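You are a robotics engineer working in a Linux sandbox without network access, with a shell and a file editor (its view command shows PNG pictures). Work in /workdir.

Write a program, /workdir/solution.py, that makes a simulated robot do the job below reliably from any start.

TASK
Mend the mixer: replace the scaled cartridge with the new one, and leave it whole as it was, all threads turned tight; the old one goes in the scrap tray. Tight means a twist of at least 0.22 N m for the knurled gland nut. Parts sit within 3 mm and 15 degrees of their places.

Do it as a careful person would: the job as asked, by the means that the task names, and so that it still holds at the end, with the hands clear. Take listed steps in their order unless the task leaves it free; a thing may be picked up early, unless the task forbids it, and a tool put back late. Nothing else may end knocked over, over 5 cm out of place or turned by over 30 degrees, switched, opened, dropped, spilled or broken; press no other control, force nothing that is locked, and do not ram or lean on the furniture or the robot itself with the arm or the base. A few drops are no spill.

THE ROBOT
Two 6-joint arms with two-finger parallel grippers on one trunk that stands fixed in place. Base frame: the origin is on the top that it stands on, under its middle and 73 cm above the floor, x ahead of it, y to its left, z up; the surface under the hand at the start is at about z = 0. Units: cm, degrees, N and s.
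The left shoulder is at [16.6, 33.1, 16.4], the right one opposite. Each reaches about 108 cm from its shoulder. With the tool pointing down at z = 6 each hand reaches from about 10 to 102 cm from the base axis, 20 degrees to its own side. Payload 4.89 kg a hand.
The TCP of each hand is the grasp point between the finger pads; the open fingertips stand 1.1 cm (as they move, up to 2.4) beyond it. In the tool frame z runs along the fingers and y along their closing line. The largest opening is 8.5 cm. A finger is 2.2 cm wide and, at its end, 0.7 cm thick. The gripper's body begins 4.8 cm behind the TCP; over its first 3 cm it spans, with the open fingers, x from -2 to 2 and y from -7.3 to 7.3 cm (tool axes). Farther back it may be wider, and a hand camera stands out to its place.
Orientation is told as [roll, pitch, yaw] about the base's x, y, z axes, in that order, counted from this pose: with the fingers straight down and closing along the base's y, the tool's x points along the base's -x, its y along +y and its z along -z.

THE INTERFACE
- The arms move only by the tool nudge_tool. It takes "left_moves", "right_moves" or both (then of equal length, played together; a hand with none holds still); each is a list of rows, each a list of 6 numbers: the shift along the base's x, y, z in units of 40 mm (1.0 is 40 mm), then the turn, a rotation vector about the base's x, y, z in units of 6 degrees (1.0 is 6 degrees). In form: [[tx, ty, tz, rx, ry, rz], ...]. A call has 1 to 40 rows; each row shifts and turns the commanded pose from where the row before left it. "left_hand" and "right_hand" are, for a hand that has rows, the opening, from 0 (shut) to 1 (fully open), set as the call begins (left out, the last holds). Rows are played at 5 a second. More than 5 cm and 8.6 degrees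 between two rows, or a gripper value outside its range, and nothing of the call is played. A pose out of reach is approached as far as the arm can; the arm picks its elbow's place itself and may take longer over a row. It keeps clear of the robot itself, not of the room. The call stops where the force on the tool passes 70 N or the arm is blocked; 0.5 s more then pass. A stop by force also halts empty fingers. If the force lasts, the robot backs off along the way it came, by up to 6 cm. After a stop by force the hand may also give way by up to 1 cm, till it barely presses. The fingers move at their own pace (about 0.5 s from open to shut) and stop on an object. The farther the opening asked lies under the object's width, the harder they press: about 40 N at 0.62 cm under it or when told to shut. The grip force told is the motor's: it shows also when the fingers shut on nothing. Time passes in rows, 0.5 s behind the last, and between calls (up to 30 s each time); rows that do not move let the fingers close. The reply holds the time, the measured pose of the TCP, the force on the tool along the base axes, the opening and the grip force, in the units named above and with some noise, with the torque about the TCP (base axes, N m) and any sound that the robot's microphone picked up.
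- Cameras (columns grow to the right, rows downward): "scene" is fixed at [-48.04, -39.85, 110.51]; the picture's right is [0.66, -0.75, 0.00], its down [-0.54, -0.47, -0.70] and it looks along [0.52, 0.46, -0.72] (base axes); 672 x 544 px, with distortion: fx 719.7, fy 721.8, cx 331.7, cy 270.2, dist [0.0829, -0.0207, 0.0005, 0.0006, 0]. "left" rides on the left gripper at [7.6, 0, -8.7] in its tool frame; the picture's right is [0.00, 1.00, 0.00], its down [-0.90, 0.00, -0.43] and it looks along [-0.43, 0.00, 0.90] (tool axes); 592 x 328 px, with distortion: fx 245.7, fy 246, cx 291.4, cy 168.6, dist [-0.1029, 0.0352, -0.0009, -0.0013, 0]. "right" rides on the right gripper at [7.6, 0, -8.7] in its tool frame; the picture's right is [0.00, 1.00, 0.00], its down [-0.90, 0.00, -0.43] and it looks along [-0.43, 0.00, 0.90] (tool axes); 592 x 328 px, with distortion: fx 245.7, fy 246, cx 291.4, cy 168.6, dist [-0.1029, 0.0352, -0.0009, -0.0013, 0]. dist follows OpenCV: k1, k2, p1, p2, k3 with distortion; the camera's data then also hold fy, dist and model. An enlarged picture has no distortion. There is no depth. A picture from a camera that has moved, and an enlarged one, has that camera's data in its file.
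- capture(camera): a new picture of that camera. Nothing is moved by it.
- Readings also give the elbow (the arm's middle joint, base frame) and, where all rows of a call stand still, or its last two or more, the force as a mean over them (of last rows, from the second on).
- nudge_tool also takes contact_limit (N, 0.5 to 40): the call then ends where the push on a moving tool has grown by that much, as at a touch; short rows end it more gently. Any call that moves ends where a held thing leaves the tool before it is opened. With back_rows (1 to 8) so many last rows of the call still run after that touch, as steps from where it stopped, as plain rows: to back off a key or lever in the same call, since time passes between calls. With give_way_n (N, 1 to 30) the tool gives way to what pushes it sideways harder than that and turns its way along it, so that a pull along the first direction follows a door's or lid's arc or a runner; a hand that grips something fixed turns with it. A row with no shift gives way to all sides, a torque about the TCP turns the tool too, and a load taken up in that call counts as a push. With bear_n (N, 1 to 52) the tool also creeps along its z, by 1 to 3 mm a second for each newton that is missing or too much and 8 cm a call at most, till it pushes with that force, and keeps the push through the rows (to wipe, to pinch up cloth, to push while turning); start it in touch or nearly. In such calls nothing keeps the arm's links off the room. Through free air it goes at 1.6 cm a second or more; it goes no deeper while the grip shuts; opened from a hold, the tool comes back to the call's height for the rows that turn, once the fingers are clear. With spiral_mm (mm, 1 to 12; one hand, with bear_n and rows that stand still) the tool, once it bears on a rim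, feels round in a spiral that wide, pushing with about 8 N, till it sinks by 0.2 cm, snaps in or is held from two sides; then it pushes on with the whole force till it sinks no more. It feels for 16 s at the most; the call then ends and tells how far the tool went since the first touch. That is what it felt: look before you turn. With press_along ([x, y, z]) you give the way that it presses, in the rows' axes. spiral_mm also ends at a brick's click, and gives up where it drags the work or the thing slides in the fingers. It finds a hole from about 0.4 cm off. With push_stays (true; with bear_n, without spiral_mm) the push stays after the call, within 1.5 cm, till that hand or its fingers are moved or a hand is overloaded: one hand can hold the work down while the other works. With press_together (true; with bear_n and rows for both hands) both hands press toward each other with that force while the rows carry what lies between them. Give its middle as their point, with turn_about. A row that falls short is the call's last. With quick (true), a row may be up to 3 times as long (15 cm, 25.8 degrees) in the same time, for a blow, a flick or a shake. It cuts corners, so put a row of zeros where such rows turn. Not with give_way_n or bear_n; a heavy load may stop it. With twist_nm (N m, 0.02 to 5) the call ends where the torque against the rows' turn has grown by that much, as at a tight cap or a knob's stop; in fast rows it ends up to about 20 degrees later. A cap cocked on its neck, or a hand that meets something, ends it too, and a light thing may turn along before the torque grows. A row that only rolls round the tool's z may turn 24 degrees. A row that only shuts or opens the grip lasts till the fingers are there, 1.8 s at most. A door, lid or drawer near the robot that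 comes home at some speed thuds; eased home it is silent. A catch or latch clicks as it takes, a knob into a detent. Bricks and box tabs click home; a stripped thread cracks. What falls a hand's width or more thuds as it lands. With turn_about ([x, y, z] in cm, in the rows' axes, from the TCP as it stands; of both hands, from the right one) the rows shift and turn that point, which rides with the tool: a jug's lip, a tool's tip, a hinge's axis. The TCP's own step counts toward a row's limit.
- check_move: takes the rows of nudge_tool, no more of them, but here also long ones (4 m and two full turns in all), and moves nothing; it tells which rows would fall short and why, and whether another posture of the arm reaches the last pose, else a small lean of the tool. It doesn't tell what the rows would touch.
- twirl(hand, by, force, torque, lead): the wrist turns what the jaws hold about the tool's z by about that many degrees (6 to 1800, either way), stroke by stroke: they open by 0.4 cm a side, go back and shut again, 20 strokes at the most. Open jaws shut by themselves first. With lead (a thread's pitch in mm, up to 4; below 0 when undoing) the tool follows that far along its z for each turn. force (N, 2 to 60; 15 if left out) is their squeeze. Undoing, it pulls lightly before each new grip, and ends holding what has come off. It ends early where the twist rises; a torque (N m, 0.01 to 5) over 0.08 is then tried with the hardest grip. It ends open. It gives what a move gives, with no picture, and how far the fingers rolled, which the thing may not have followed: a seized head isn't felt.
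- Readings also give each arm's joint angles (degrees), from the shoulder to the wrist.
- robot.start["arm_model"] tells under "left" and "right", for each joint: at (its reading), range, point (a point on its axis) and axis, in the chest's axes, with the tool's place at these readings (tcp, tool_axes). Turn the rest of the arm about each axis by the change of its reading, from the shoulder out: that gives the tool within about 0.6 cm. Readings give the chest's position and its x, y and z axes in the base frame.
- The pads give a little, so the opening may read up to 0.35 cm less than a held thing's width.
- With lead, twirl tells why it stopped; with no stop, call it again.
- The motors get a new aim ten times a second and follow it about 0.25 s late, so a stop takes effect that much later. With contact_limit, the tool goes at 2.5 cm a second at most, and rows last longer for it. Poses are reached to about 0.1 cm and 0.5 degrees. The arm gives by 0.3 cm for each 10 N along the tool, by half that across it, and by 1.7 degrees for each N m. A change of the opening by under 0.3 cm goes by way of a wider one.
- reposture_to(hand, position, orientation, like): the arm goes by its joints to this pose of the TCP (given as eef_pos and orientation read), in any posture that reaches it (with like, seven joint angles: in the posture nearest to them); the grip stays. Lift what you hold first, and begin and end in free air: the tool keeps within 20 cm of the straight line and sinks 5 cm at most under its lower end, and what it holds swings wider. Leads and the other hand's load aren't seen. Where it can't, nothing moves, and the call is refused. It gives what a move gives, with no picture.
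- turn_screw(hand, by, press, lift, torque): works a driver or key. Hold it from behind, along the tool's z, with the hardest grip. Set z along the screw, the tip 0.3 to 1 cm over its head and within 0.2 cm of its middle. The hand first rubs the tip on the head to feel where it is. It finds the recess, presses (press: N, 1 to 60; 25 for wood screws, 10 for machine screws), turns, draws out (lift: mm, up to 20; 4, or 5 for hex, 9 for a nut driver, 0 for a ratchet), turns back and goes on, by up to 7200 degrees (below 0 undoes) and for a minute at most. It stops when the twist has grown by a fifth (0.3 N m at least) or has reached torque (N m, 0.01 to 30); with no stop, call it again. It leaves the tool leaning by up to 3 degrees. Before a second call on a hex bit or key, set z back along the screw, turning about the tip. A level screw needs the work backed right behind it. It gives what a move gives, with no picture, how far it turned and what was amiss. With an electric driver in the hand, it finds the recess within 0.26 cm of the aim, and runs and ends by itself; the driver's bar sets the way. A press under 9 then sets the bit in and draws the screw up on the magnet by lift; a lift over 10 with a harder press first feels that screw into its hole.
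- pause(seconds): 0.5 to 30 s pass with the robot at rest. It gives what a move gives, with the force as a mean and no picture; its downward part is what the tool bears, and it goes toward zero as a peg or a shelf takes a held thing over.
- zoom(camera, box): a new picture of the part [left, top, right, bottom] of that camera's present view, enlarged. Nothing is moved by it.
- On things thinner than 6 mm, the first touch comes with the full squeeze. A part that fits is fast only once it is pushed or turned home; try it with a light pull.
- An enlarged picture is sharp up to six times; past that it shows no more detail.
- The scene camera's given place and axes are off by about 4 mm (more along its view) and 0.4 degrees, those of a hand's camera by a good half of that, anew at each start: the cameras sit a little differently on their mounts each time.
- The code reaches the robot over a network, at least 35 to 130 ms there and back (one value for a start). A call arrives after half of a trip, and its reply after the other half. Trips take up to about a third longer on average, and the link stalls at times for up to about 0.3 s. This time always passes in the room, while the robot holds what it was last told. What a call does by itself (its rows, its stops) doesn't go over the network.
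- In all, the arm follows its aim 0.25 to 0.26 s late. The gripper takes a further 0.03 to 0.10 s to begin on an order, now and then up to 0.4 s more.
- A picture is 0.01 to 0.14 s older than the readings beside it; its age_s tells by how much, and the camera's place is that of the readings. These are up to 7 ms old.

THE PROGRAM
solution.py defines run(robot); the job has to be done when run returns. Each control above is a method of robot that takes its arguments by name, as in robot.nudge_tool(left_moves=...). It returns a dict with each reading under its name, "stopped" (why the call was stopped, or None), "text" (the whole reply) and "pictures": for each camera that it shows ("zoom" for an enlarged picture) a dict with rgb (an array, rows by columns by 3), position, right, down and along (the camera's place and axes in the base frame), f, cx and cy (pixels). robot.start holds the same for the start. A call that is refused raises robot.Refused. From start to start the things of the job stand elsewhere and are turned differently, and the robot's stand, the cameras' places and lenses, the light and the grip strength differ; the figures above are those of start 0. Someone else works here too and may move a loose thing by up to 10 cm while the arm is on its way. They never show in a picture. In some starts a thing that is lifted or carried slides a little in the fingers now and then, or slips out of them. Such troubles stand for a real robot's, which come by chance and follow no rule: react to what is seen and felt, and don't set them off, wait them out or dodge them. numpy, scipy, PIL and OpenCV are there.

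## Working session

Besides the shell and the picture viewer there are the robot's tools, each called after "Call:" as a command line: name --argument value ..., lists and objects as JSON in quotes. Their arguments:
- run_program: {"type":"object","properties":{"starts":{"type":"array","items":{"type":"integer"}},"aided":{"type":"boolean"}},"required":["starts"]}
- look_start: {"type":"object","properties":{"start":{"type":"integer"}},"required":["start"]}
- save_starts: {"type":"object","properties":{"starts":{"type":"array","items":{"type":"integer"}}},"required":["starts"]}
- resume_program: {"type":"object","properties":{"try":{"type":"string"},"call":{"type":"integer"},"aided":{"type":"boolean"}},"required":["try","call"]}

Start 0 reads:
t: 0.0
left_eef_pos: [43.09, 65.2, 36.37]
left_orientation: [0.0, 0.0, 0.0]
left_contact_force: [-0.2, -0.5, -1.1]
left_ft_torque: [0.01, -0.02, 0.0]
left_width: 8.53
left_gripper_force: 0.1
left_joint angles: [-49.9, -10.1, 0.0, 96.7, 86.6, 90.0, -49.9]
left_elbow: [1.63, 35.94, 58.34]
right_eef_pos: [38.72, 3.21, 33.02]
right_orientation: [0.0, 0.0, 0.0]
right_contact_force: [-0.4, 0.5, 0.4]
right_ft_torque: [0.0, 0.01, 0.0]
right_width: 8.52
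right_gripper_force: 0.0
right_joint angles: [40.2, 6.7, 0.0, 85.3, 92.0, 90.0, 40.2]
right_elbow: [9.21, -38.18, 58.63]
chest position: [-0.01, -0.0, 16.4]
chest axes: [[1.0, 0.0, 0.0], [0.0, 1.0, 0.0], [0.0, 0.0, 1.0]]
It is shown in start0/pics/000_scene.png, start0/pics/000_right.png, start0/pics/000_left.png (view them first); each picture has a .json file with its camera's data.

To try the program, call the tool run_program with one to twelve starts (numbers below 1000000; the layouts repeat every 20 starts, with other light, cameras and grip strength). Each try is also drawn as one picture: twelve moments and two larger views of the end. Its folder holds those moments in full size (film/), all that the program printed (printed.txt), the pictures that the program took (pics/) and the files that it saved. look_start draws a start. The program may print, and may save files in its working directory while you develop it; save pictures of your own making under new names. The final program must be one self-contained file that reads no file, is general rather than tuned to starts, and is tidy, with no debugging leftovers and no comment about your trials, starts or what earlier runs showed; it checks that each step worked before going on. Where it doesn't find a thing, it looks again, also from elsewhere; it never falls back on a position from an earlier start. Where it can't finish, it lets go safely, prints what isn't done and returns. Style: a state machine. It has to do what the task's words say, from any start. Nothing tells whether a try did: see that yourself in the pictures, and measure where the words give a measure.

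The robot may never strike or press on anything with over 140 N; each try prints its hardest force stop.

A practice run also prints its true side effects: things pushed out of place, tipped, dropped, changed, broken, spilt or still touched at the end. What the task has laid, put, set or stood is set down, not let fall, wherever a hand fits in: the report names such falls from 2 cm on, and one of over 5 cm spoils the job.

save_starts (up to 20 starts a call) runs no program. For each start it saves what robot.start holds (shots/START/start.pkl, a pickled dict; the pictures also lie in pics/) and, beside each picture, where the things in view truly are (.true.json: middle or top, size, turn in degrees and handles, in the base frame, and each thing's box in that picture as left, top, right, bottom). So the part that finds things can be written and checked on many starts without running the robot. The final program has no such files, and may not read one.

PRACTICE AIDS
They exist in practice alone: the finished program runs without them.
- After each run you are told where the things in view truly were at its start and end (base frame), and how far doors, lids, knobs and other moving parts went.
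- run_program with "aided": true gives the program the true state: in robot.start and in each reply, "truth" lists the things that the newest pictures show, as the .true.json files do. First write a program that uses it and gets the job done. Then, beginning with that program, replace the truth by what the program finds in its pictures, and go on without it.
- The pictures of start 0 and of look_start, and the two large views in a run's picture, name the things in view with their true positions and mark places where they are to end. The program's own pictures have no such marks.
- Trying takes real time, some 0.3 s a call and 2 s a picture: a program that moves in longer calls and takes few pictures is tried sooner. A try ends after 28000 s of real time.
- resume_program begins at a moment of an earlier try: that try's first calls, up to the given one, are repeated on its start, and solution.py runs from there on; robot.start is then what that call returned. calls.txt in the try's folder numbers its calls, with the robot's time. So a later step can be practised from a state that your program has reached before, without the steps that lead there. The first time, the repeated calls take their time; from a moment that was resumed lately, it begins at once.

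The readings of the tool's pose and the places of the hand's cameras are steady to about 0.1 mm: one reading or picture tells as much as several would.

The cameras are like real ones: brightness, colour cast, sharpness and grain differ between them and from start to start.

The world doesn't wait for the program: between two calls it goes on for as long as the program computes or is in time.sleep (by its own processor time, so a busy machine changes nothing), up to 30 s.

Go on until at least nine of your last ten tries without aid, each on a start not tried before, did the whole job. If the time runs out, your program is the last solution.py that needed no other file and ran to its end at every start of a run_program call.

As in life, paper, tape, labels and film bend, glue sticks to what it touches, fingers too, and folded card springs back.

```bash
cd /workdir; ls -laR . | head -50; cat start0/pics/*.json; nproc; free -g; python3 -V
```

```text
.:
total 16
drwxr-xr-x  4 agent agent 4096 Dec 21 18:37 .
drwxr-xr-x 22 root  root  4096 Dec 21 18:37 ..
drwxr-xr-x  2 agent agent 4096 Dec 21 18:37 pics
drwxr-xr-x  3 agent agent 4096 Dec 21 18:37 start0

./pics:
total 8
drwxr-xr-x 2 agent agent 4096 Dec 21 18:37 .
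drwxr-xr-x 4 agent agent 4096 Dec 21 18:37 ..

./start0:
total 12
drwxr-xr-x 3 agent agent 4096 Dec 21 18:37 .
drwxr-xr-x 4 agent agent 4096 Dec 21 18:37 ..
drwxr-xr-x 2 agent agent 4096 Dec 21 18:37 pics

./start0/pics:
total 892
drwxr-xr-x 2 agent agent   4096 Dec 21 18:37 .
drwxr-xr-x 3 agent agent   4096 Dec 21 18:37 ..
-rw-r--r-- 1 agent agent    273 Jan  1  1970 000_left.json
-rw-r--r-- 1 agent agent 220207 Jan  1  1970 000_left.png
-rw-r--r-- 1 agent agent    269 Jan  1  1970 000_right.json
-rw-r--r-- 1 agent agent 229209 Jan  1  1970 000_right.png
-rw-r--r-- 1 agent agent    274 Jan  1  1970 000_scene.json
-rw-r--r-- 1 agent agent 440298 Jan  1  1970 000_scene.png
{"position": [35.51, 65.25, 45.07], "right": [-0.0001, 1.0, 0.0015], "down": [0.9023, -0.0005, 0.4311], "along": [0.4311, 0.0014, -0.9023], "f": 245.7, "cx": 291.4, "cy": 168.6, "fy": 246.0, "dist": [-0.1029, 0.0352, -0.0009, -0.0013, 0], "model": "radial", "age_s": 0.021}{"position": [31.05, 3.17, 41.7], "right": [0.0001, 1.0, 0.0022], "down": [0.9022, -0.001, 0.4314], "along": [0.4314, 0.0019, -0.9022], "f": 245.7, "cx": 291.4, "cy": 168.6, "fy": 246.0, "dist": [-0.1029, 0.0352, -0.0009, -0.0013, 0], "model": "radial", "age_s": 0.036}{"position": [-48.04, -39.85, 110.51], "right": [0.6634, -0.7483, 0.0], "down": [-0.5358, -0.475, -0.6981], "along": [0.5224, 0.4631, -0.716], "f": 719.7, "cx": 331.7, "cy": 270.2, "fy": 721.8, "dist": [0.0829, -0.0207, 0.0005, 0.0006, 0], "model": "radial", "age_s": 0.074}2
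               total        used        free      shared  buff/cache   available
Mem:               3           0           3           0           0           3
Swap:              0           0           0
Python 3.13.15
```

View /workdir/start0/pics/000_scene.png

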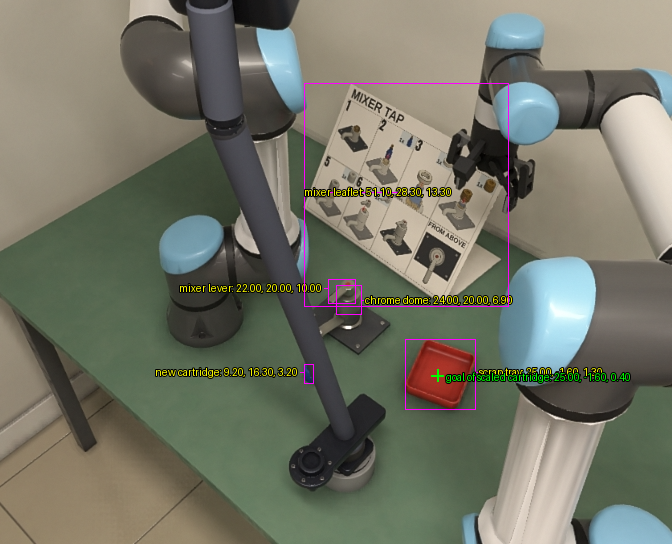

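View /workdir/start0/pics/000_right.png

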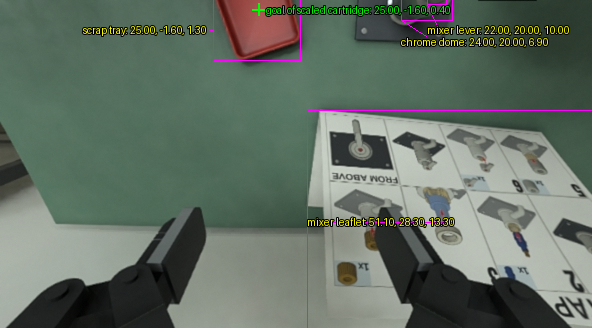

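View /workdir/start0/pics/000_left.png

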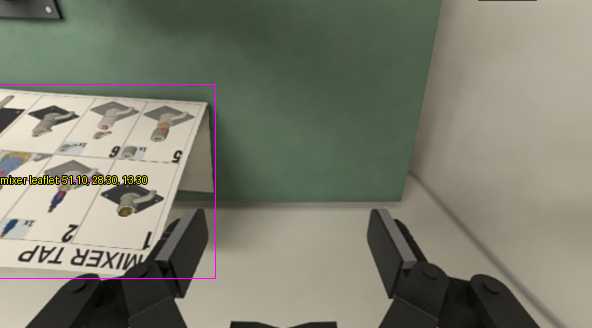

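Call:
save_starts --starts '[0,1,2,3,4,5,6,7,8,9,10,11,12,13,14,15,16,17,18,19]'

```text
shots/0: start.pkl, pics/000_scene.true.json, pics/000_right.true.json, pics/000_left.true.json
shots/1: start.pkl, pics/000_scene.true.json, pics/000_right.true.json, pics/000_left.true.json
shots/2: start.pkl, pics/000_scene.true.json, pics/000_right.true.json, pics/000_left.true.json
shots/3: start.pkl, pics/000_scene.true.json, pics/000_right.true.json, pics/000_left.true.json
shots/4: start.pkl, pics/000_scene.true.json, pics/000_right.true.json, pics/000_left.true.json
shots/5: start.pkl, pics/000_scene.true.json, pics/000_right.true.json, pics/000_left.true.json
shots/6: start.pkl, pics/000_scene.true.json, pics/000_right.true.json, pics/000_left.true.json
shots/7: start.pkl, pics/000_scene.true.json, pics/000_right.true.json, pics/000_left.true.json
shots/8: start.pkl, pics/000_scene.true.json, pics/000_right.true.json, pics/000_left.true.json
shots/9: start.pkl, pics/000_scene.true.json, pics/000_right.true.json, pics/000_left.true.json
shots/10: start.pkl, pics/000_scene.true.json, pics/000_right.true.json, pics/000_left.true.json
shots/11: start.pkl, pics/000_scene.true.json, pics/000_right.true.json, pics/000_left.true.json
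shots/12: start.pkl, pics/000_scene.true.json, pics/000_right.true.json, pics/000_left.true.json
shots/13: start.pkl, pics/000_scene.true.json, pics/000_right.true.json, pics/000_left.true.json
shots/14: start.pkl, pics/000_scene.true.json, pics/000_right.true.json, pics/000_left.true.json
shots/15: start.pkl, pics/000_scene.true.json, pics/000_right.true.json, pics/000_left.true.json
shots/16: start.pkl, pics/000_scene.true.json, pics/000_right.true.json, pics/000_left.true.json
shots/17: start.pkl, pics/000_scene.true.json, pics/000_right.true.json, pics/000_left.true.json
shots/18: start.pkl, pics/000_scene.true.json, pics/000_right.true.json, pics/000_left.true.json
shots/19: start.pkl, pics/000_scene.true.json, pics/000_right.true.json, pics/000_left.true.json
```

```bash
cd /workdir; ls shots/0 shots/0/pics; cat shots/0/pics/000_scene.true.json; echo; python3 -c "
import pickle,pprint
d=pickle.load(open('shots/0/start.pkl','rb'))
for k,v in d.items():
    if k=='pictures':
        for c,p in v.items(): print(c,{a:(b if a!='rgb' else b.shape) for a,b in p.items()})
    else: print(k, repr(v))
"; pip list 2>/dev/null
```

```text
shots/0:
pics
start.pkl

shots/0/pics:
000_left.json
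000_left.png
000_left.true.json
000_right.json
000_right.png
000_right.true.json
000_scene.json
000_scene.png
000_scene.true.json
{"time_s": 0.0, "things": [{"name": "new cartridge", "centre": [9.2, 16.3, 3.2], "size": [3.1, 2.5, 6.4], "yaw": 48.0, "tilt": 0, "foot_top_z": [0.0, 6.4], "box": [304, 364, 313, 383]}, {"name": "mixer lever", "centre": [22.0, 20.0, 10.0], "size": [2.6, 6.5, 2.1], "yaw": -90.0, "tilt": 2, "foot_top_z": [8.8, 11.2], "box": [328, 279, 355, 303]}, {"name": "chrome dome", "centre": [24.0, 20.0, 6.9], "size": [4.7, 4.7, 3.9], "yaw": -90.0, "tilt": 0, "foot_top_z": [5.0, 8.9], "box": [336, 285, 361, 314]}, {"name": "scrap tray", "top": [25.0, -1.6, 0.4], "size": [11.4, 9.4], "yaw": 17.0}, {"name": "scrap tray", "centre": [25.0, -1.6, 1.3], "size": [12.0, 10.0, 2.5], "yaw": 17.0, "tilt": 0, "foot_top_z": [0.0, 2.5], "box": [405, 339, 475, 409]}, {"name": "mixer leaflet", "centre": [51.1, 28.3, 13.3], "size": [42.0, 19.3, 26.5], "yaw": -95.0, "tilt": 0, "foot_top_z": [0.0, 26.5], "box": [304, 83, 508, 306]}]}
stopped None
text 't: 0.0\nleft_eef_pos: [43.09, 65.2, 36.37]\nleft_orientation: [0.0, 0.0, 0.0]\nleft_contact_force: [-0.2, -0.5, -1.1]\nleft_ft_torque: [0.01, -0.02, 0.0]\nleft_width: 8.53\nleft_gripper_force: 0.1\nleft_joint angles: [-49.9, -10.1, 0.0, 96.7, 86.6, 90.0, -49.9]\nleft_elbow: [1.63, 35.94, 58.34]\nright_eef_pos: [38.72, 3.21, 33.02]\nright_orientation: [0.0, 0.0, 0.0]\nright_contact_force: [-0.4, 0.5, 0.4]\nright_ft_torque: [0.0, 0.01, 0.0]\nright_width: 8.52\nright_gripper_force: 0.0\nright_joint angles: [40.2, 6.7, 0.0, 85.3, 92.0, 90.0, 40.2]\nright_elbow: [9.21, -38.18, 58.63]\nchest position: [-0.01, -0.0, 16.4]\nchest axes: [[1.0, 0.0, 0.0], [0.0, 1.0, 0.0], [0.0, 0.0, 1.0]]'
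t 0.0
left_eef_pos [43.09, 65.2, 36.37]
left_orientation [0.0, 0.0, 0.0]
left_contact_force [-0.2, -0.5, -1.1]
left_ft_torque [0.01, -0.02, 0.0]
left_width 8.53
left_gripper_force 0.1
left_joint angles [-49.9, -10.1, 0.0, 96.7, 86.6, 90.0, -49.9]
left_elbow [1.63, 35.94, 58.34]
right_eef_pos [38.72, 3.21, 33.02]
right_orientation [0.0, 0.0, 0.0]
right_contact_force [-0.4, 0.5, 0.4]
right_ft_torque [0.0, 0.01, 0.0]
right_width 8.52
right_gripper_force 0.0
right_joint angles [40.2, 6.7, 0.0, 85.3, 92.0, 90.0, 40.2]
right_elbow [9.21, -38.18, 58.63]
chest position [-0.01, -0.0, 16.4]
chest axes [[1.0, 0.0, 0.0], [0.0, 1.0, 0.0], [0.0, 0.0, 1.0]]
scene {'position': array([-48.04, -39.85, 110.51]), 'right': array([ 0.6634, -0.7483,  0.    ]), 'down': array([-0.5358, -0.475 , -0.6981]), 'along': array([ 0.5224,  0.4631, -0.716 ]), 'f': 719.7, 'cx': 331.7, 'cy': 270.2, 'fy': 721.8, 'dist': array([ 0.0829, -0.0207,  0.0005,  0.0006,  0.    ]), 'model': 'radial', 'age_s': 0.074, 'rgb': (544, 672, 3)}
right {'position': array([31.05,  3.17, 41.7 ]), 'right': array([1.0e-04, 1.0e+00, 2.2e-03]), 'down': array([ 0.9022, -0.001 ,  0.4314]), 'along': array([ 0.4314,  0.0019, -0.9022]), 'f': 245.7, 'cx': 291.4, 'cy': 168.6, 'fy': 246.0, 'dist': array([-0.1029,  0.0352, -0.0009, -0.0013,  0.    ]), 'model': 'radial', 'age_s': 0.036, 'rgb': (328, 592, 3)}
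left {'position': array([35.51, 65.25, 45.07]), 'right': array([-1.0e-04,  1.0e+00,  1.5e-03]), 'down': array([ 9.023e-01, -5.000e-04,  4.311e-01]), 'along': array([ 0.4311,  0.0014, -0.9023]), 'f': 245.7, 'cx': 291.4, 'cy': 168.6, 'fy': 246.0, 'dist': array([-0.1029,  0.0352, -0.0009, -0.0013,  0.    ]), 'model': 'radial', 'age_s': 0.021, 'rgb': (328, 592, 3)}
arm_model {'left': {'at': [-49.87, -10.13, 0.0, 96.74, 86.61, 90.0, -49.87], 'range': [[-170.0, 170.0], [-95.0, 112.0], [0.0, 0.0], [2.0, 164.0], [-66.0, 273.0], [-170.0, 170.0], [-175.0, 175.0]], 'point': [[6.0, 42.0, 0.0], [16.55, 33.11, 0.0], [16.55, 33.11, 0.0], [1.72, 35.84, 41.84], [26.94, 65.76, 44.16], [36.65, 57.57, 44.16], [43.09, 65.22, 34.16]], 'axis': [[0.0, 0.0, -1.0], [-0.7646, 0.6445, 0.0], [0.0, 0.0, 0.0], [-0.7646, 0.6445, 0.0], [0.7646, -0.6445, 0.0], [0.6445, 0.7646, -0.0001], [0.0, 0.0001, 1.0]], 'slides': [False, False, False, False, False, False, False], 'tcp': [43.09, 65.21, 19.95], 'tool_axes': [[-1.0, 0.0, 0.0], [0.0, 1.0, -0.0001], [0.0, -0.0001, -1.0]]}, 'right': {'at': [40.21, 6.74, 0.0, 85.27, 92.05, 89.99, 40.22], 'range': [[-170.0, 170.0], [-95.0, 112.0], [0.0, 0.0], [2.0, 164.0], [-66.0, 273.0], [-170.0, 170.0], [-175.0, 175.0]], 'point': [[6.0, -42.0, 0.0], [-2.91, -31.46, 0.0], [-2.91, -31.46, 0.0], [9.36, -38.25, 42.21], [39.27, -12.95, 40.83], [31.07, -3.25, 40.83], [38.71, 3.21, 30.84]], 'axis': [[0.0, 0.0, 1.0], [-0.6456, 0.7637, 0.0], [0.0, 0.0, 0.0], [-0.6456, 0.7637, 0.0], [0.6456, -0.7637, 0.0], [-0.7637, -0.6456, -0.0006], [0.0004, 0.0005, -1.0]], 'slides': [False, False, False, False, False, False, False], 'tcp': [38.72, 3.21, 16.64], 'tool_axes': [[-1.0, 0.0001, -0.0004], [0.0001, 1.0, 0.0005], [0.0004, 0.0005, -1.0]]}}
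```

```bash
cd /workdir; python3 -c "
import pickle,json,numpy as np,cv2
ims=[]
for s in range(20):
    d=pickle.load(open(f'shots/{s}/start.pkl','rb'))
    ims.append(d['pictures']['scene']['rgb'])
    T={}
    for c in ['scene','left','right']:
        t=json.load(open(f'shots/{s}/pics/000_{c}.true.json'))
        print(s,c,json.dumps(t)) if c=='scene' and s<0 else None
    print(s,d['left_eef_pos'],d['right_eef_pos'],d['pictures']['scene']['position'],d['chest position'])
for k in range(0,20,6):
    a=ims[k:k+6]
    while len(a)<6:a.append(a[0]*0)
    m=np.vstack([np.hstack(a[:3]),np.hstack(a[3:])])
    cv2.imwrite(f'pics/m{k}.png',m[:,:,::-1])
"
```

```text
0 [43.09, 65.2, 36.37] [38.72, 3.21, 33.02] [-48.04 -39.85 110.51] [-0.01, -0.0, 16.4]
1 [45.16, 33.25, 35.35] [47.3, -3.96, 38.55] [-15.68 -17.87  86.14] [0.01, 0.01, 16.4]
2 [42.26, 50.67, 37.01] [38.7, 3.34, 31.88] [-17.09 -41.2  109.46] [-0.01, -0.01, 16.41]
3 [56.45, 45.1, 31.18] [55.23, -9.99, 31.45] [ -2.22 -94.7  141.18] [-0.01, 0.01, 16.4]
4 [54.15, 40.67, 33.73] [55.63, -7.04, 30.04] [  6.76 -60.71  69.2 ] [-0.01, -0.0, 16.41]
5 [48.6, 28.01, 33.65] [53.16, -17.94, 32.95] [ 5.58 48.39 84.93] [-0.01, -0.01, 16.4]
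6 [31.52, 78.78, 28.77] [38.43, 5.6, 33.15] [-27.43 -33.9   70.38] [0.01, 0.01, 16.4]
7 [46.43, 48.06, 37.73] [38.25, 6.72, 37.61] [-12.7  -23.73  80.85] [0.01, 0.01, 16.41]
8 [56.57, 56.62, 31.11] [55.95, 4.27, 30.45] [-32.65 -43.32  54.8 ] [0.0, -0.0, 16.41]
9 [52.15, 20.66, 32.0] [60.31, -32.3, 31.09] [ -2.4   -3.   101.52] [-0.01, 0.01, 16.41]
10 [45.4, 48.97, 36.98] [47.23, 4.62, 29.31] [-17.85 -31.86  91.57] [0.01, -0.0, 16.4]
11 [51.54, 30.38, 30.46] [51.31, -22.69, 29.78] [12.45 72.53 67.7 ] [0.01, -0.02, 16.4]
12 [46.09, 47.15, 31.38] [56.0, -3.61, 31.15] [-19.74 -34.    66.79] [0.01, -0.01, 16.39]
13 [46.59, 39.02, 35.05] [57.85, -14.9, 28.09] [ 4.6  69.06 70.55] [0.01, -0.01, 16.41]
14 [60.59, 37.21, 34.48] [46.69, -8.65, 36.71] [ -3.04 -67.15  62.51] [0.01, -0.01, 16.4]
15 [53.42, 17.15, 31.64] [52.02, -21.05, 36.48] [ -8.66 -94.26  84.53] [0.0, 0.02, 16.4]
16 [50.49, 24.43, 38.71] [54.83, -11.82, 29.84] [-5.45 13.4  97.57] [0.0, 0.01, 16.39]
17 [48.82, 39.69, 37.09] [55.99, -3.8, 34.76] [-7.56 71.07 71.11] [0.0, -0.01, 16.4]
18 [47.94, 49.08, 34.71] [56.05, 2.57, 30.83] [-47.95 -35.7  109.97] [0.0, 0.01, 16.42]
19 [51.99, 56.23, 33.27] [56.1, -1.96, 33.5] [ -4.24 -47.   117.04] [-0.0, -0.01, 16.4]
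```

View /workdir/pics/m0.png

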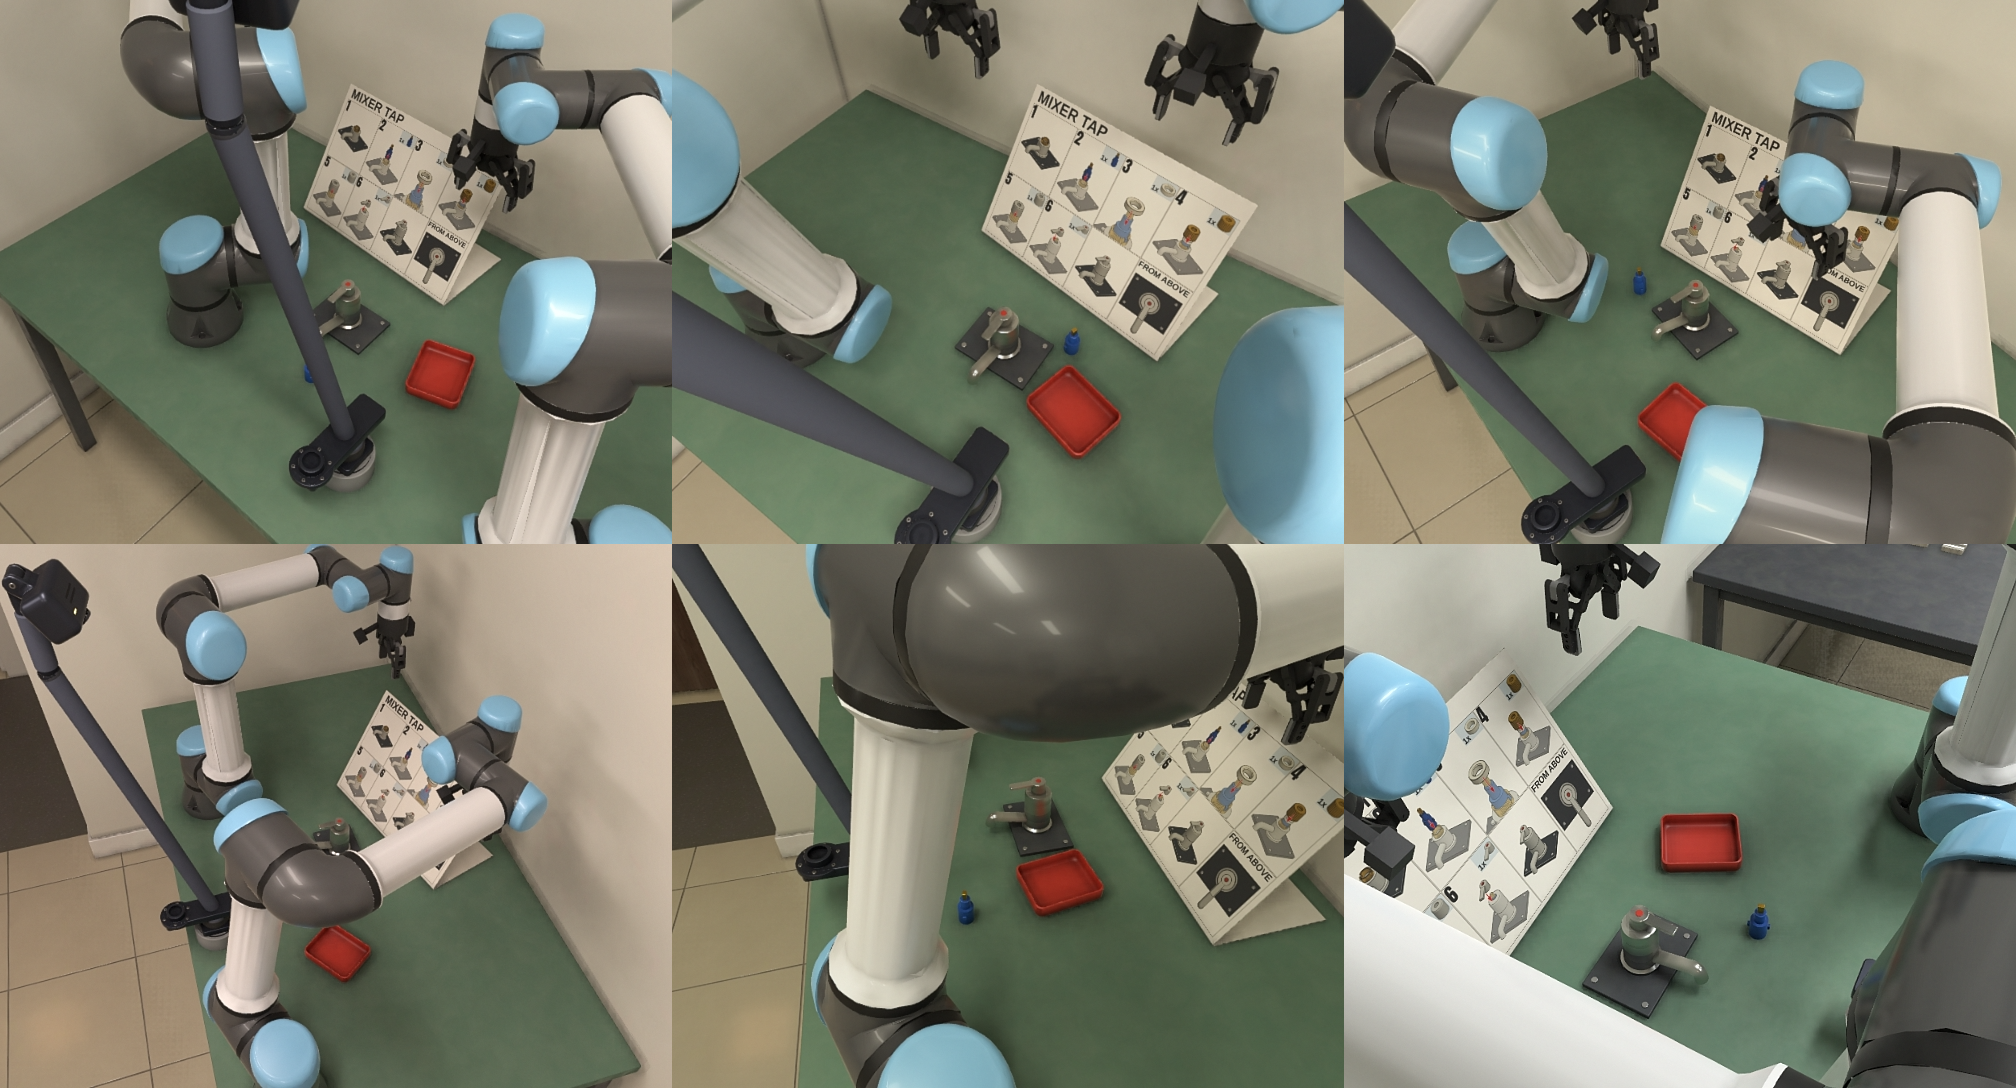

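View /workdir/pics/m6.png

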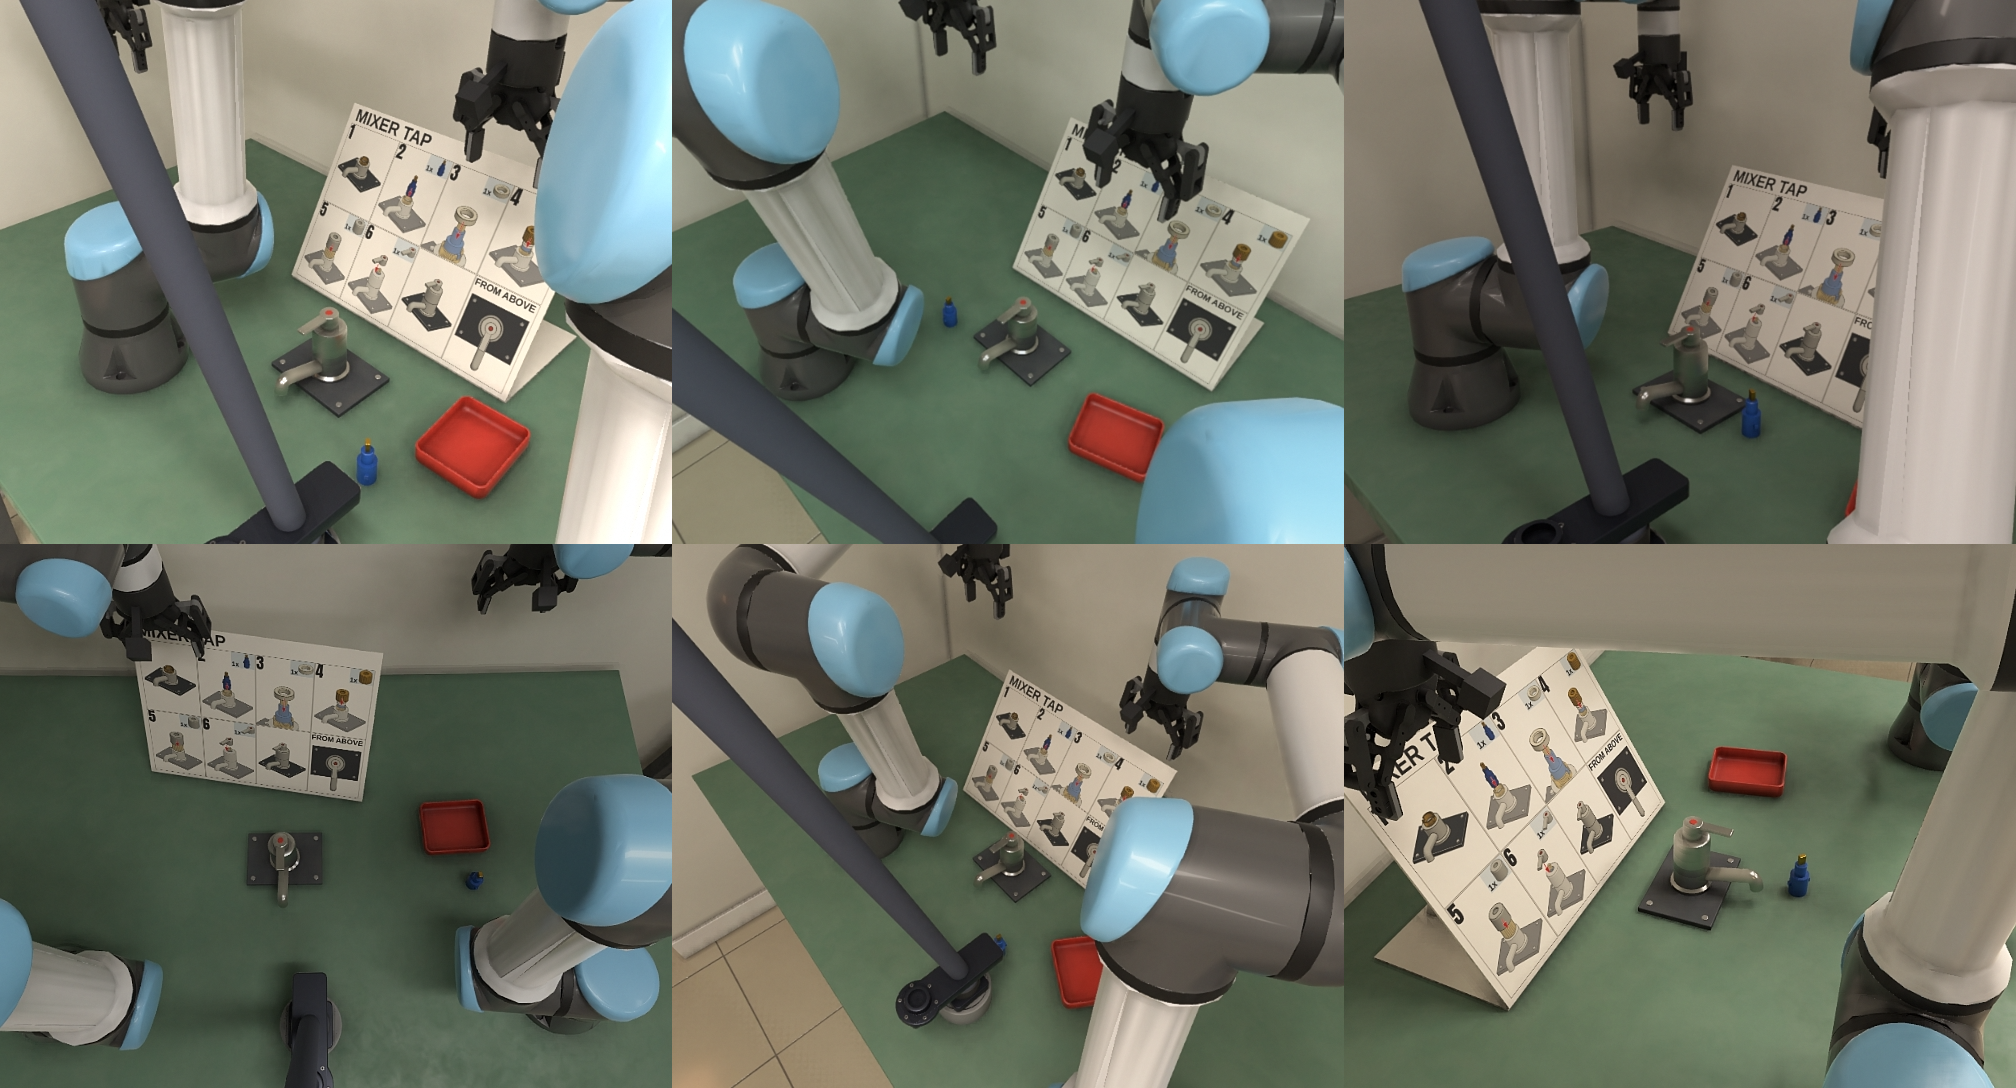

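```bash
cd /workdir; python3 -c "
import pickle,json,numpy as np,cv2
for s in range(20):
    T={}
    for c in ['scene','left','right']:
        t=json.load(open(f'shots/{s}/pics/000_{c}.true.json'))
        for th in t['things']:
            if 'centre' in th: T[th['name']]=th
    print(s)
    for n,th in T.items(): print('   ',n,th['centre'],th['size'],th['yaw'],th['tilt'],th['foot_top_z'])
"
```

```text
0
    new cartridge [9.2, 16.3, 3.2] [3.1, 2.5, 6.4] 48.0 0 [0.0, 6.4]
    mixer lever [22.0, 20.0, 10.0] [2.6, 6.5, 2.1] -90.0 2 [8.8, 11.2]
    chrome dome [24.0, 20.0, 6.9] [4.7, 4.7, 3.9] -90.0 0 [5.0, 8.9]
    scrap tray [25.0, -1.6, 1.3] [12.0, 10.0, 2.5] 17.0 0 [0.0, 2.5]
    mixer leaflet [51.1, 28.3, 13.3] [42.0, 19.3, 26.5] -95.0 0 [0.0, 26.5]
1
    new cartridge [30.3, 0.4, 3.2] [3.1, 2.5, 6.4] -23.0 0 [0.0, 6.4]
    mixer lever [22.0, 10.0, 10.0] [2.6, 6.5, 2.1] -90.0 2 [8.8, 11.2]
    chrome dome [24.0, 10.0, 6.9] [4.7, 4.7, 3.9] -90.0 0 [5.0, 8.9]
    mixer leaflet [49.1, 6.5, 13.3] [42.0, 19.3, 26.5] -100.0 0 [0.0, 26.5]
2
    new cartridge [30.2, 32.4, 3.2] [3.1, 2.5, 6.4] 69.0 0 [0.0, 6.4]
    mixer lever [32.0, 20.0, 10.0] [2.6, 6.5, 2.1] -90.0 2 [8.8, 11.2]
    chrome dome [34.0, 20.0, 6.9] [4.7, 4.7, 3.9] -90.0 0 [5.0, 8.9]
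    mixer leaflet [54.5, 21.1, 13.3] [42.0, 19.3, 26.5] -76.0 0 [0.0, 26.5]
    scrap tray [18.8, 4.2, 1.3] [12.0, 10.0, 2.5] 100.0 0 [0.0, 2.5]
3
    mixer lever [32.0, 15.0, 10.0] [2.6, 6.5, 2.1] -90.0 2 [8.8, 11.2]
    chrome dome [34.0, 15.0, 6.9] [4.7, 4.7, 3.9] -90.0 0 [5.0, 8.9]
    mixer leaflet [55.2, 19.3, 13.3] [42.0, 19.3, 26.5] -74.0 0 [0.0, 26.5]
    scrap tray [24.5, -13.9, 1.3] [12.0, 10.0, 2.5] -55.0 0 [0.0, 2.5]
4
    new cartridge [12.4, -7.9, 3.2] [3.1, 2.5, 6.4] -108.0 0 [0.0, 6.4]
    mixer lever [27.0, 10.0, 10.0] [2.6, 6.5, 2.1] -90.0 2 [8.8, 11.2]
    chrome dome [29.0, 10.0, 6.9] [4.7, 4.7, 3.9] -90.0 0 [5.0, 8.9]
    mixer leaflet [56.4, 0.1, 13.3] [42.0, 19.3, 26.5] -88.0 0 [0.0, 26.5]
    scrap tray [28.6, -5.0, 1.3] [12.0, 10.0, 2.5] 8.0 0 [0.0, 2.5]
5
    new cartridge [22.0, -6.4, 3.2] [3.1, 2.5, 6.4] -164.0 0 [0.0, 6.4]
    mixer lever [32.0, 5.0, 10.0] [2.6, 6.5, 2.1] -90.0 2 [8.8, 11.2]
    chrome dome [34.0, 5.0, 6.9] [4.7, 4.7, 3.9] -90.0 0 [5.0, 8.9]
    mixer leaflet [60.2, 4.6, 13.3] [42.0, 19.3, 26.5] -86.0 0 [0.0, 26.5]
    scrap tray [35.9, -16.3, 1.3] [12.0, 10.0, 2.5] 29.0 0 [0.0, 2.5]
6
    new cartridge [14.9, 3.9, 3.2] [3.1, 2.5, 6.4] -138.0 0 [0.0, 6.4]
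    mixer lever [22.0, 20.0, 10.0] [2.6, 6.5, 2.1] -90.0 2 [8.8, 11.2]
    chrome dome [24.0, 20.0, 6.9] [4.7, 4.7, 3.9] -90.0 0 [5.0, 8.9]
    mixer leaflet [45.9, 20.9, 13.3] [42.0, 19.3, 26.5] -88.0 0 [0.0, 26.5]
    scrap tray [27.2, -2.4, 1.3] [12.0, 10.0, 2.5] 5.0 0 [0.0, 2.5]
7
    new cartridge [28.5, 32.5, 3.2] [3.1, 2.5, 6.4] -173.0 0 [0.0, 6.4]
    mixer lever [32.0, 20.0, 10.0] [2.6, 6.5, 2.1] -90.0 2 [8.8, 11.2]
    chrome dome [34.0, 20.0, 6.9] [4.7, 4.7, 3.9] -90.0 0 [5.0, 8.9]
    mixer leaflet [57.2, 14.3, 13.3] [42.0, 19.3, 26.5] -85.0 0 [0.0, 26.5]
    scrap tray [31.5, -2.2, 1.3] [12.0, 10.0, 2.5] -70.0 0 [0.0, 2.5]
8
    new cartridge [29.1, 8.8, 3.2] [3.1, 2.5, 6.4] 67.0 0 [0.0, 6.4]
    mixer lever [27.0, 20.0, 10.0] [2.6, 6.5, 2.1] -90.0 2 [8.8, 11.2]
    chrome dome [29.0, 20.0, 6.9] [4.7, 4.7, 3.9] -90.0 0 [5.0, 8.9]
    mixer leaflet [49.6, 15.9, 13.3] [42.0, 19.3, 26.5] -90.0 0 [0.0, 26.5]
    scrap tray [29.1, -13.8, 1.3] [12.0, 10.0, 2.5] -68.0 0 [0.0, 2.5]
9
    new cartridge [24.0, -29.6, 3.2] [3.1, 2.5, 6.4] -174.0 0 [0.0, 6.4]
    mixer lever [27.0, 5.0, 10.0] [2.6, 6.5, 2.1] -90.0 2 [8.8, 11.2]
    chrome dome [29.0, 5.0, 6.9] [4.7, 4.7, 3.9] -90.0 0 [5.0, 8.9]
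    mixer leaflet [53.3, 9.3, 13.3] [42.0, 19.3, 26.5] -100.0 0 [0.0, 26.5]
    scrap tray [34.5, -26.9, 1.3] [12.0, 10.0, 2.5] -87.0 0 [0.0, 2.5]
10
    new cartridge [9.9, 2.1, 3.2] [3.1, 2.5, 6.4] 169.0 0 [0.0, 6.4]
    mixer lever [22.0, 15.0, 10.0] [2.6, 6.5, 2.1] -90.0 2 [8.8, 11.2]
    chrome dome [24.0, 15.0, 6.9] [4.7, 4.7, 3.9] -90.0 0 [5.0, 8.9]
    mixer leaflet [40.5, 18.8, 13.3] [42.0, 19.3, 26.5] -86.0 0 [0.0, 26.5]
    scrap tray [18.9, -10.8, 1.3] [12.0, 10.0, 2.5] -122.0 0 [0.0, 2.5]
11
    new cartridge [20.2, 1.1, 3.2] [3.1, 2.5, 6.4] 40.0 0 [0.0, 6.4]
    mixer lever [32.0, 5.0, 10.0] [2.6, 6.5, 2.1] -90.0 2 [8.8, 11.2]
    chrome dome [34.0, 5.0, 6.9] [4.7, 4.7, 3.9] -90.0 0 [5.0, 8.9]
    mixer leaflet [54.7, 9.6, 13.3] [42.0, 19.3, 26.5] -94.0 0 [0.0, 26.5]
    scrap tray [33.5, -22.1, 1.3] [12.0, 10.0, 2.5] -170.0 0 [0.0, 2.5]
12
    new cartridge [44.9, 18.1, 3.2] [3.1, 2.5, 6.4] 87.0 0 [0.0, 6.4]
    mixer lever [32.0, 15.0, 10.0] [2.6, 6.5, 2.1] -90.0 2 [8.8, 11.2]
    chrome dome [34.0, 15.0, 6.9] [4.7, 4.7, 3.9] -90.0 0 [5.0, 8.9]
    mixer leaflet [59.2, 22.1, 13.3] [42.0, 19.3, 26.5] -93.0 0 [0.0, 26.5]
    scrap tray [32.2, -14.1, 1.3] [12.0, 10.0, 2.5] -79.0 0 [0.0, 2.5]
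13
    new cartridge [40.3, 10.0, 3.2] [3.1, 2.5, 6.4] -34.0 0 [0.0, 6.4]
    mixer lever [32.0, 10.0, 10.0] [2.6, 6.5, 2.1] -90.0 2 [8.8, 11.2]
    chrome dome [34.0, 10.0, 6.9] [4.7, 4.7, 3.9] -90.0 0 [5.0, 8.9]
    mixer leaflet [56.5, 3.4, 13.3] [42.0, 19.3, 26.5] -97.0 0 [0.0, 26.5]
    scrap tray [29.6, -11.3, 1.3] [12.0, 10.0, 2.5] -64.0 0 [0.0, 2.5]
14
    new cartridge [30.2, -4.8, 3.2] [3.1, 2.5, 6.4] -47.0 0 [0.0, 6.4]
    mixer lever [27.0, 10.0, 10.0] [2.6, 6.5, 2.1] -90.0 2 [8.8, 11.2]
    chrome dome [29.0, 10.0, 6.9] [4.7, 4.7, 3.9] -90.0 0 [5.0, 8.9]
    mixer leaflet [52.4, 9.9, 13.3] [42.0, 19.3, 26.5] -78.0 0 [0.0, 26.5]
15
    new cartridge [20.2, -9.3, 3.2] [3.1, 2.5, 6.4] -98.0 0 [0.0, 6.4]
    mixer lever [22.0, 5.0, 10.0] [2.6, 6.5, 2.1] -90.0 2 [8.8, 11.2]
    chrome dome [24.0, 5.0, 6.9] [4.7, 4.7, 3.9] -90.0 0 [5.0, 8.9]
    mixer leaflet [43.7, 14.1, 13.3] [42.0, 19.3, 26.5] -72.0 0 [0.0, 26.5]
    scrap tray [32.1, -23.5, 1.3] [12.0, 10.0, 2.5] -73.0 0 [0.0, 2.5]
16
    new cartridge [31.0, 12.4, 3.2] [3.1, 2.5, 6.4] -164.0 0 [0.0, 6.4]
    mixer lever [22.0, 5.0, 10.0] [2.6, 6.5, 2.1] -90.0 2 [8.8, 11.2]
    chrome dome [24.0, 5.0, 6.9] [4.7, 4.7, 3.9] -90.0 0 [5.0, 8.9]
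    mixer leaflet [47.1, 2.8, 13.3] [42.0, 19.3, 26.5] -88.0 0 [0.0, 26.5]
17
    mixer lever [32.0, 10.0, 10.0] [2.6, 6.5, 2.1] -90.0 2 [8.8, 11.2]
    chrome dome [34.0, 10.0, 6.9] [4.7, 4.7, 3.9] -90.0 0 [5.0, 8.9]
    mixer leaflet [60.5, 15.1, 13.3] [42.0, 19.3, 26.5] -82.0 0 [0.0, 26.5]
    scrap tray [33.9, -8.8, 1.3] [12.0, 10.0, 2.5] 98.0 0 [0.0, 2.5]
18
    new cartridge [10.5, 0.4, 3.2] [3.1, 2.5, 6.4] -16.0 0 [0.0, 6.4]
    mixer lever [27.0, 15.0, 10.0] [2.6, 6.5, 2.1] -90.0 2 [8.8, 11.2]
    chrome dome [29.0, 15.0, 6.9] [4.7, 4.7, 3.9] -90.0 0 [5.0, 8.9]
    mixer leaflet [48.6, 23.8, 13.3] [42.0, 19.3, 26.5] -99.0 0 [0.0, 26.5]
19
    new cartridge [40.4, 5.2, 3.2] [3.1, 2.5, 6.4] 158.0 0 [0.0, 6.4]
    mixer lever [32.0, 20.0, 10.0] [2.6, 6.5, 2.1] -90.0 2 [8.8, 11.2]
    chrome dome [34.0, 20.0, 6.9] [4.7, 4.7, 3.9] -90.0 0 [5.0, 8.9]
    mixer leaflet [58.1, 14.5, 13.3] [42.0, 19.3, 26.5] -84.0 0 [0.0, 26.5]
```

```bash
cd /workdir; cat > solution.py <<'E'
import numpy as np, cv2
def run(robot):
    def z(name,box,cam='scene'):
        r=robot.zoom(camera=cam,box=box)
        p=r['pictures']['zoom']
        print(name,{k:v for k,v in p.items() if k!='rgb'},p['rgb'].shape)
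        cv2.imwrite(name+'.png',p['rgb'][:,:,::-1])
    z('all',[300,80,600,370])
    z('p1',[325,105,425,205])
    z('p2',[375,125,475,225])
    z('p3',[410,155,520,265])
    z('p4',[475,185,585,295])
    z('p5',[305,165,405,265])
    z('p6',[345,195,445,295])
    z('p7',[390,225,490,325])
    z('p8',[430,255,540,365])
    z('mix',[280,295,390,395])
    z('cart',[370,315,430,370])
E
```

```text
(no output)
```

Call:
run_program --starts '[1]' --aided true

```text
start 1: the program ran to its end; ended at 2 s after 11 calls; force stops 0; side effects: none; picture: runs/002_start1/film.png
truly, at the start (base frame, cm): new cartridge middle [30.3, 0.4, 3.2], turned -23.0 degrees; mixer lever middle [22.0, 10.0, 10.0], turned -90.0 degrees; chrome dome middle [24.0, 10.0, 6.9], turned -90.0 degrees; scrap tray top [20.3, -5.6, 0.4], turned -105.0 degrees; mixer leaflet middle [49.1, 6.5, 13.3], turned -100.0 degrees
truly, at the end (base frame, cm): new cartridge middle [30.3, 0.4, 3.2], turned -23.0 degrees; mixer lever middle [22.0, 10.0, 10.0], turned -90.0 degrees; chrome dome middle [24.0, 10.0, 6.9], turned -90.0 degrees; scrap tray top [20.3, -5.6, 0.4], turned -105.0 degrees; mixer leaflet middle [49.1, 6.5, 13.3], turned -100.0 degrees
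.68, -17.87,  86.14]), 'right': array([ 0.5644, -0.8255,  0.    ]), 'down': array([-0.658 , -0.4499, -0.6039]), 'along': array([ 0.4985,  0.3408, -0.7971]), 'f': 3103.7, 'cx': 98.4, 'cy': 900.6, 'age_s': 0.055} (544, 672, 3)
p2 {'position': array([-15.68, -17.87,  86.14]), 'right': array([ 0.5644, -0.8255,  0.    ]), 'down': array([-0.658 , -0.4499, -0.6039]), 'along': array([ 0.4985,  0.3408, -0.7971]), 'f': 3093.8, 'cx': -172.7, 'cy': 789.8, 'age_s': 0.072} (544, 672, 3)
p3 {'position': array([-15.68, -17.87,  86.14]), 'right': array([ 0.5644, -0.8255,  0.    ]), 'down': array([-0.658 , -0.4499, -0.6039]), 'along': array([ 0.4985,  0.3408, -0.7971]), 'f': 2810.5, 'cx': -323.0, 'cy': 569.6, 'age_s': 0.088} (544, 672, 3)
p4 {'position': array([-15.68, -17.87,  86.14]), 'right': array([ 0.5644, -0.8255,  0.    ]), 'down': array([-0.658 , -0.4499, -0.6039]), 'along': array([ 0.4985,  0.3408, -0.7971]), 'f': 2814.6, 'cx': -640.8, 'cy': 421.2, 'age_s': 0.058} (544, 672, 3)
p5 {'position': array([-15.68, -17.87,  86.14]), 'right': array([ 0.5644, -0.8255,  0.    ]), 'down': array([-0.658 , -0.4499, -0.6039]), 'along': array([ 0.4985,  0.3408, -0.7971]), 'f': 3083.9, 'cx': 209.0, 'cy': 572.1, 'age_s': 0.084} (544, 672, 3)
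p6 {'position': array([-15.68, -17.87,  86.14]), 'right': array([ 0.5644, -0.8255,  0.    ]), 'down': array([-0.658 , -0.4499, -0.6039]), 'along': array([ 0.4985,  0.3408, -0.7971]), 'f': 3079.0, 'cx': -8.4, 'cy': 408.8, 'age_s': 0.09} (544, 672, 3)
p7 {'position': array([-15.68, -17.87,  86.14]), 'right': array([ 0.5644, -0.8255,  0.    ]), 'down': array([-0.658 , -0.4499, -0.6039]), 'along': array([ 0.4985,  0.3408, -0.7971]), 'f': 3083.9, 'cx': -253.0, 'cy': 245.9, 'age_s': 0.06} (544, 672, 3)
p8 {'position': array([-15.68, -17.87,  86.14]), 'right': array([ 0.5644, -0.8255,  0.    ]), 'down': array([-0.658 , -0.4499, -0.6039]), 'along': array([ 0.4985,  0.3408, -0.7971]), 'f': 2810.5, 'cx': -420.8, 'cy': 75.4, 'age_s': 0.066} (544, 672, 3)
mix {'position': array([-15.68, -17.87,  86.14]), 'right': array([ 0.5644, -0.8255,  0.    ]), 'down': array([-0.658 , -0.4499, -0.6039]), 'along': array([ 0.4985,  0.3408, -0.7971]), 'f': 3091.3, 'cx': 317.8, 'cy': -135.3, 'age_s': 0.093} (544, 672, 3)
cart {'position': array([-15.68, -17.87,  86.14]), 'right': array([ 0.5644, -0.8255,  0.    ]), 'down': array([-0.658 , -0.4499, -0.6039]), 'along': array([ 0.4985,  0.3408, -0.7971]), 'f': 5612.8, 'cx': -341.5, 'cy': -443.1, 'age_s': 0.109} (544, 672, 3)
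```

```bash
cd /workdir; ls -R runs/002_start1 | head -60; cat runs/002_start1/calls.txt; python3 -c "
import cv2,numpy as np,glob
d='runs/002_start1/'
import os
f=lambda n: cv2.imread(glob.glob(d+'**/'+n+'.png',recursive=True)[0])
cv2.imwrite('pics/a.png',np.vstack([np.hstack([f('p1'),f('p2')]),np.hstack([f('p3'),f('p4')])]))
cv2.imwrite('pics/b.png',np.vstack([np.hstack([f('p5'),f('p6')]),np.hstack([f('p7'),f('p8')])]))
cv2.imwrite('pics/c.png',np.hstack([f('mix'),f('cart')]))
"
```

```text
runs/002_start1:
all.png
calls.txt
cart.png
film
film.png
mix.png
p1.png
p2.png
p3.png
p4.png
p5.png
p6.png
p7.png
p8.png
pics
printed.txt
solution.py

runs/002_start1/film:
00_0s.png
01_0s.png
02_0s.png
03_0s.png
04_0s.png
05_0s.png
06_2s.png
07_2s.png
08_2s.png
09_2s.png
10_2s.png
11_2s.png

runs/002_start1/pics:
000_left.json
000_left.png
000_right.json
000_right.png
000_scene.json
000_scene.png
001_zoom.json
001_zoom.png
002_zoom.json
002_zoom.png
003_zoom.json
003_zoom.png
004_zoom.json
004_zoom.png
005_zoom.json
005_zoom.png
006_zoom.json
006_zoom.png
007_zoom.json
007_zoom.png
008_zoom.json
008_zoom.png
009_zoom.json
009_zoom.png
010_zoom.json
010_zoom.png
1 0.1 s zoom
2 0.3 s zoom
3 0.4 s zoom
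4 0.6 s zoom
5 0.7 s zoom
6 0.9 s zoom
7 1.0 s zoom
8 1.2 s zoom
9 1.3 s zoom
10 1.5 s zoom
11 1.6 s zoom
```

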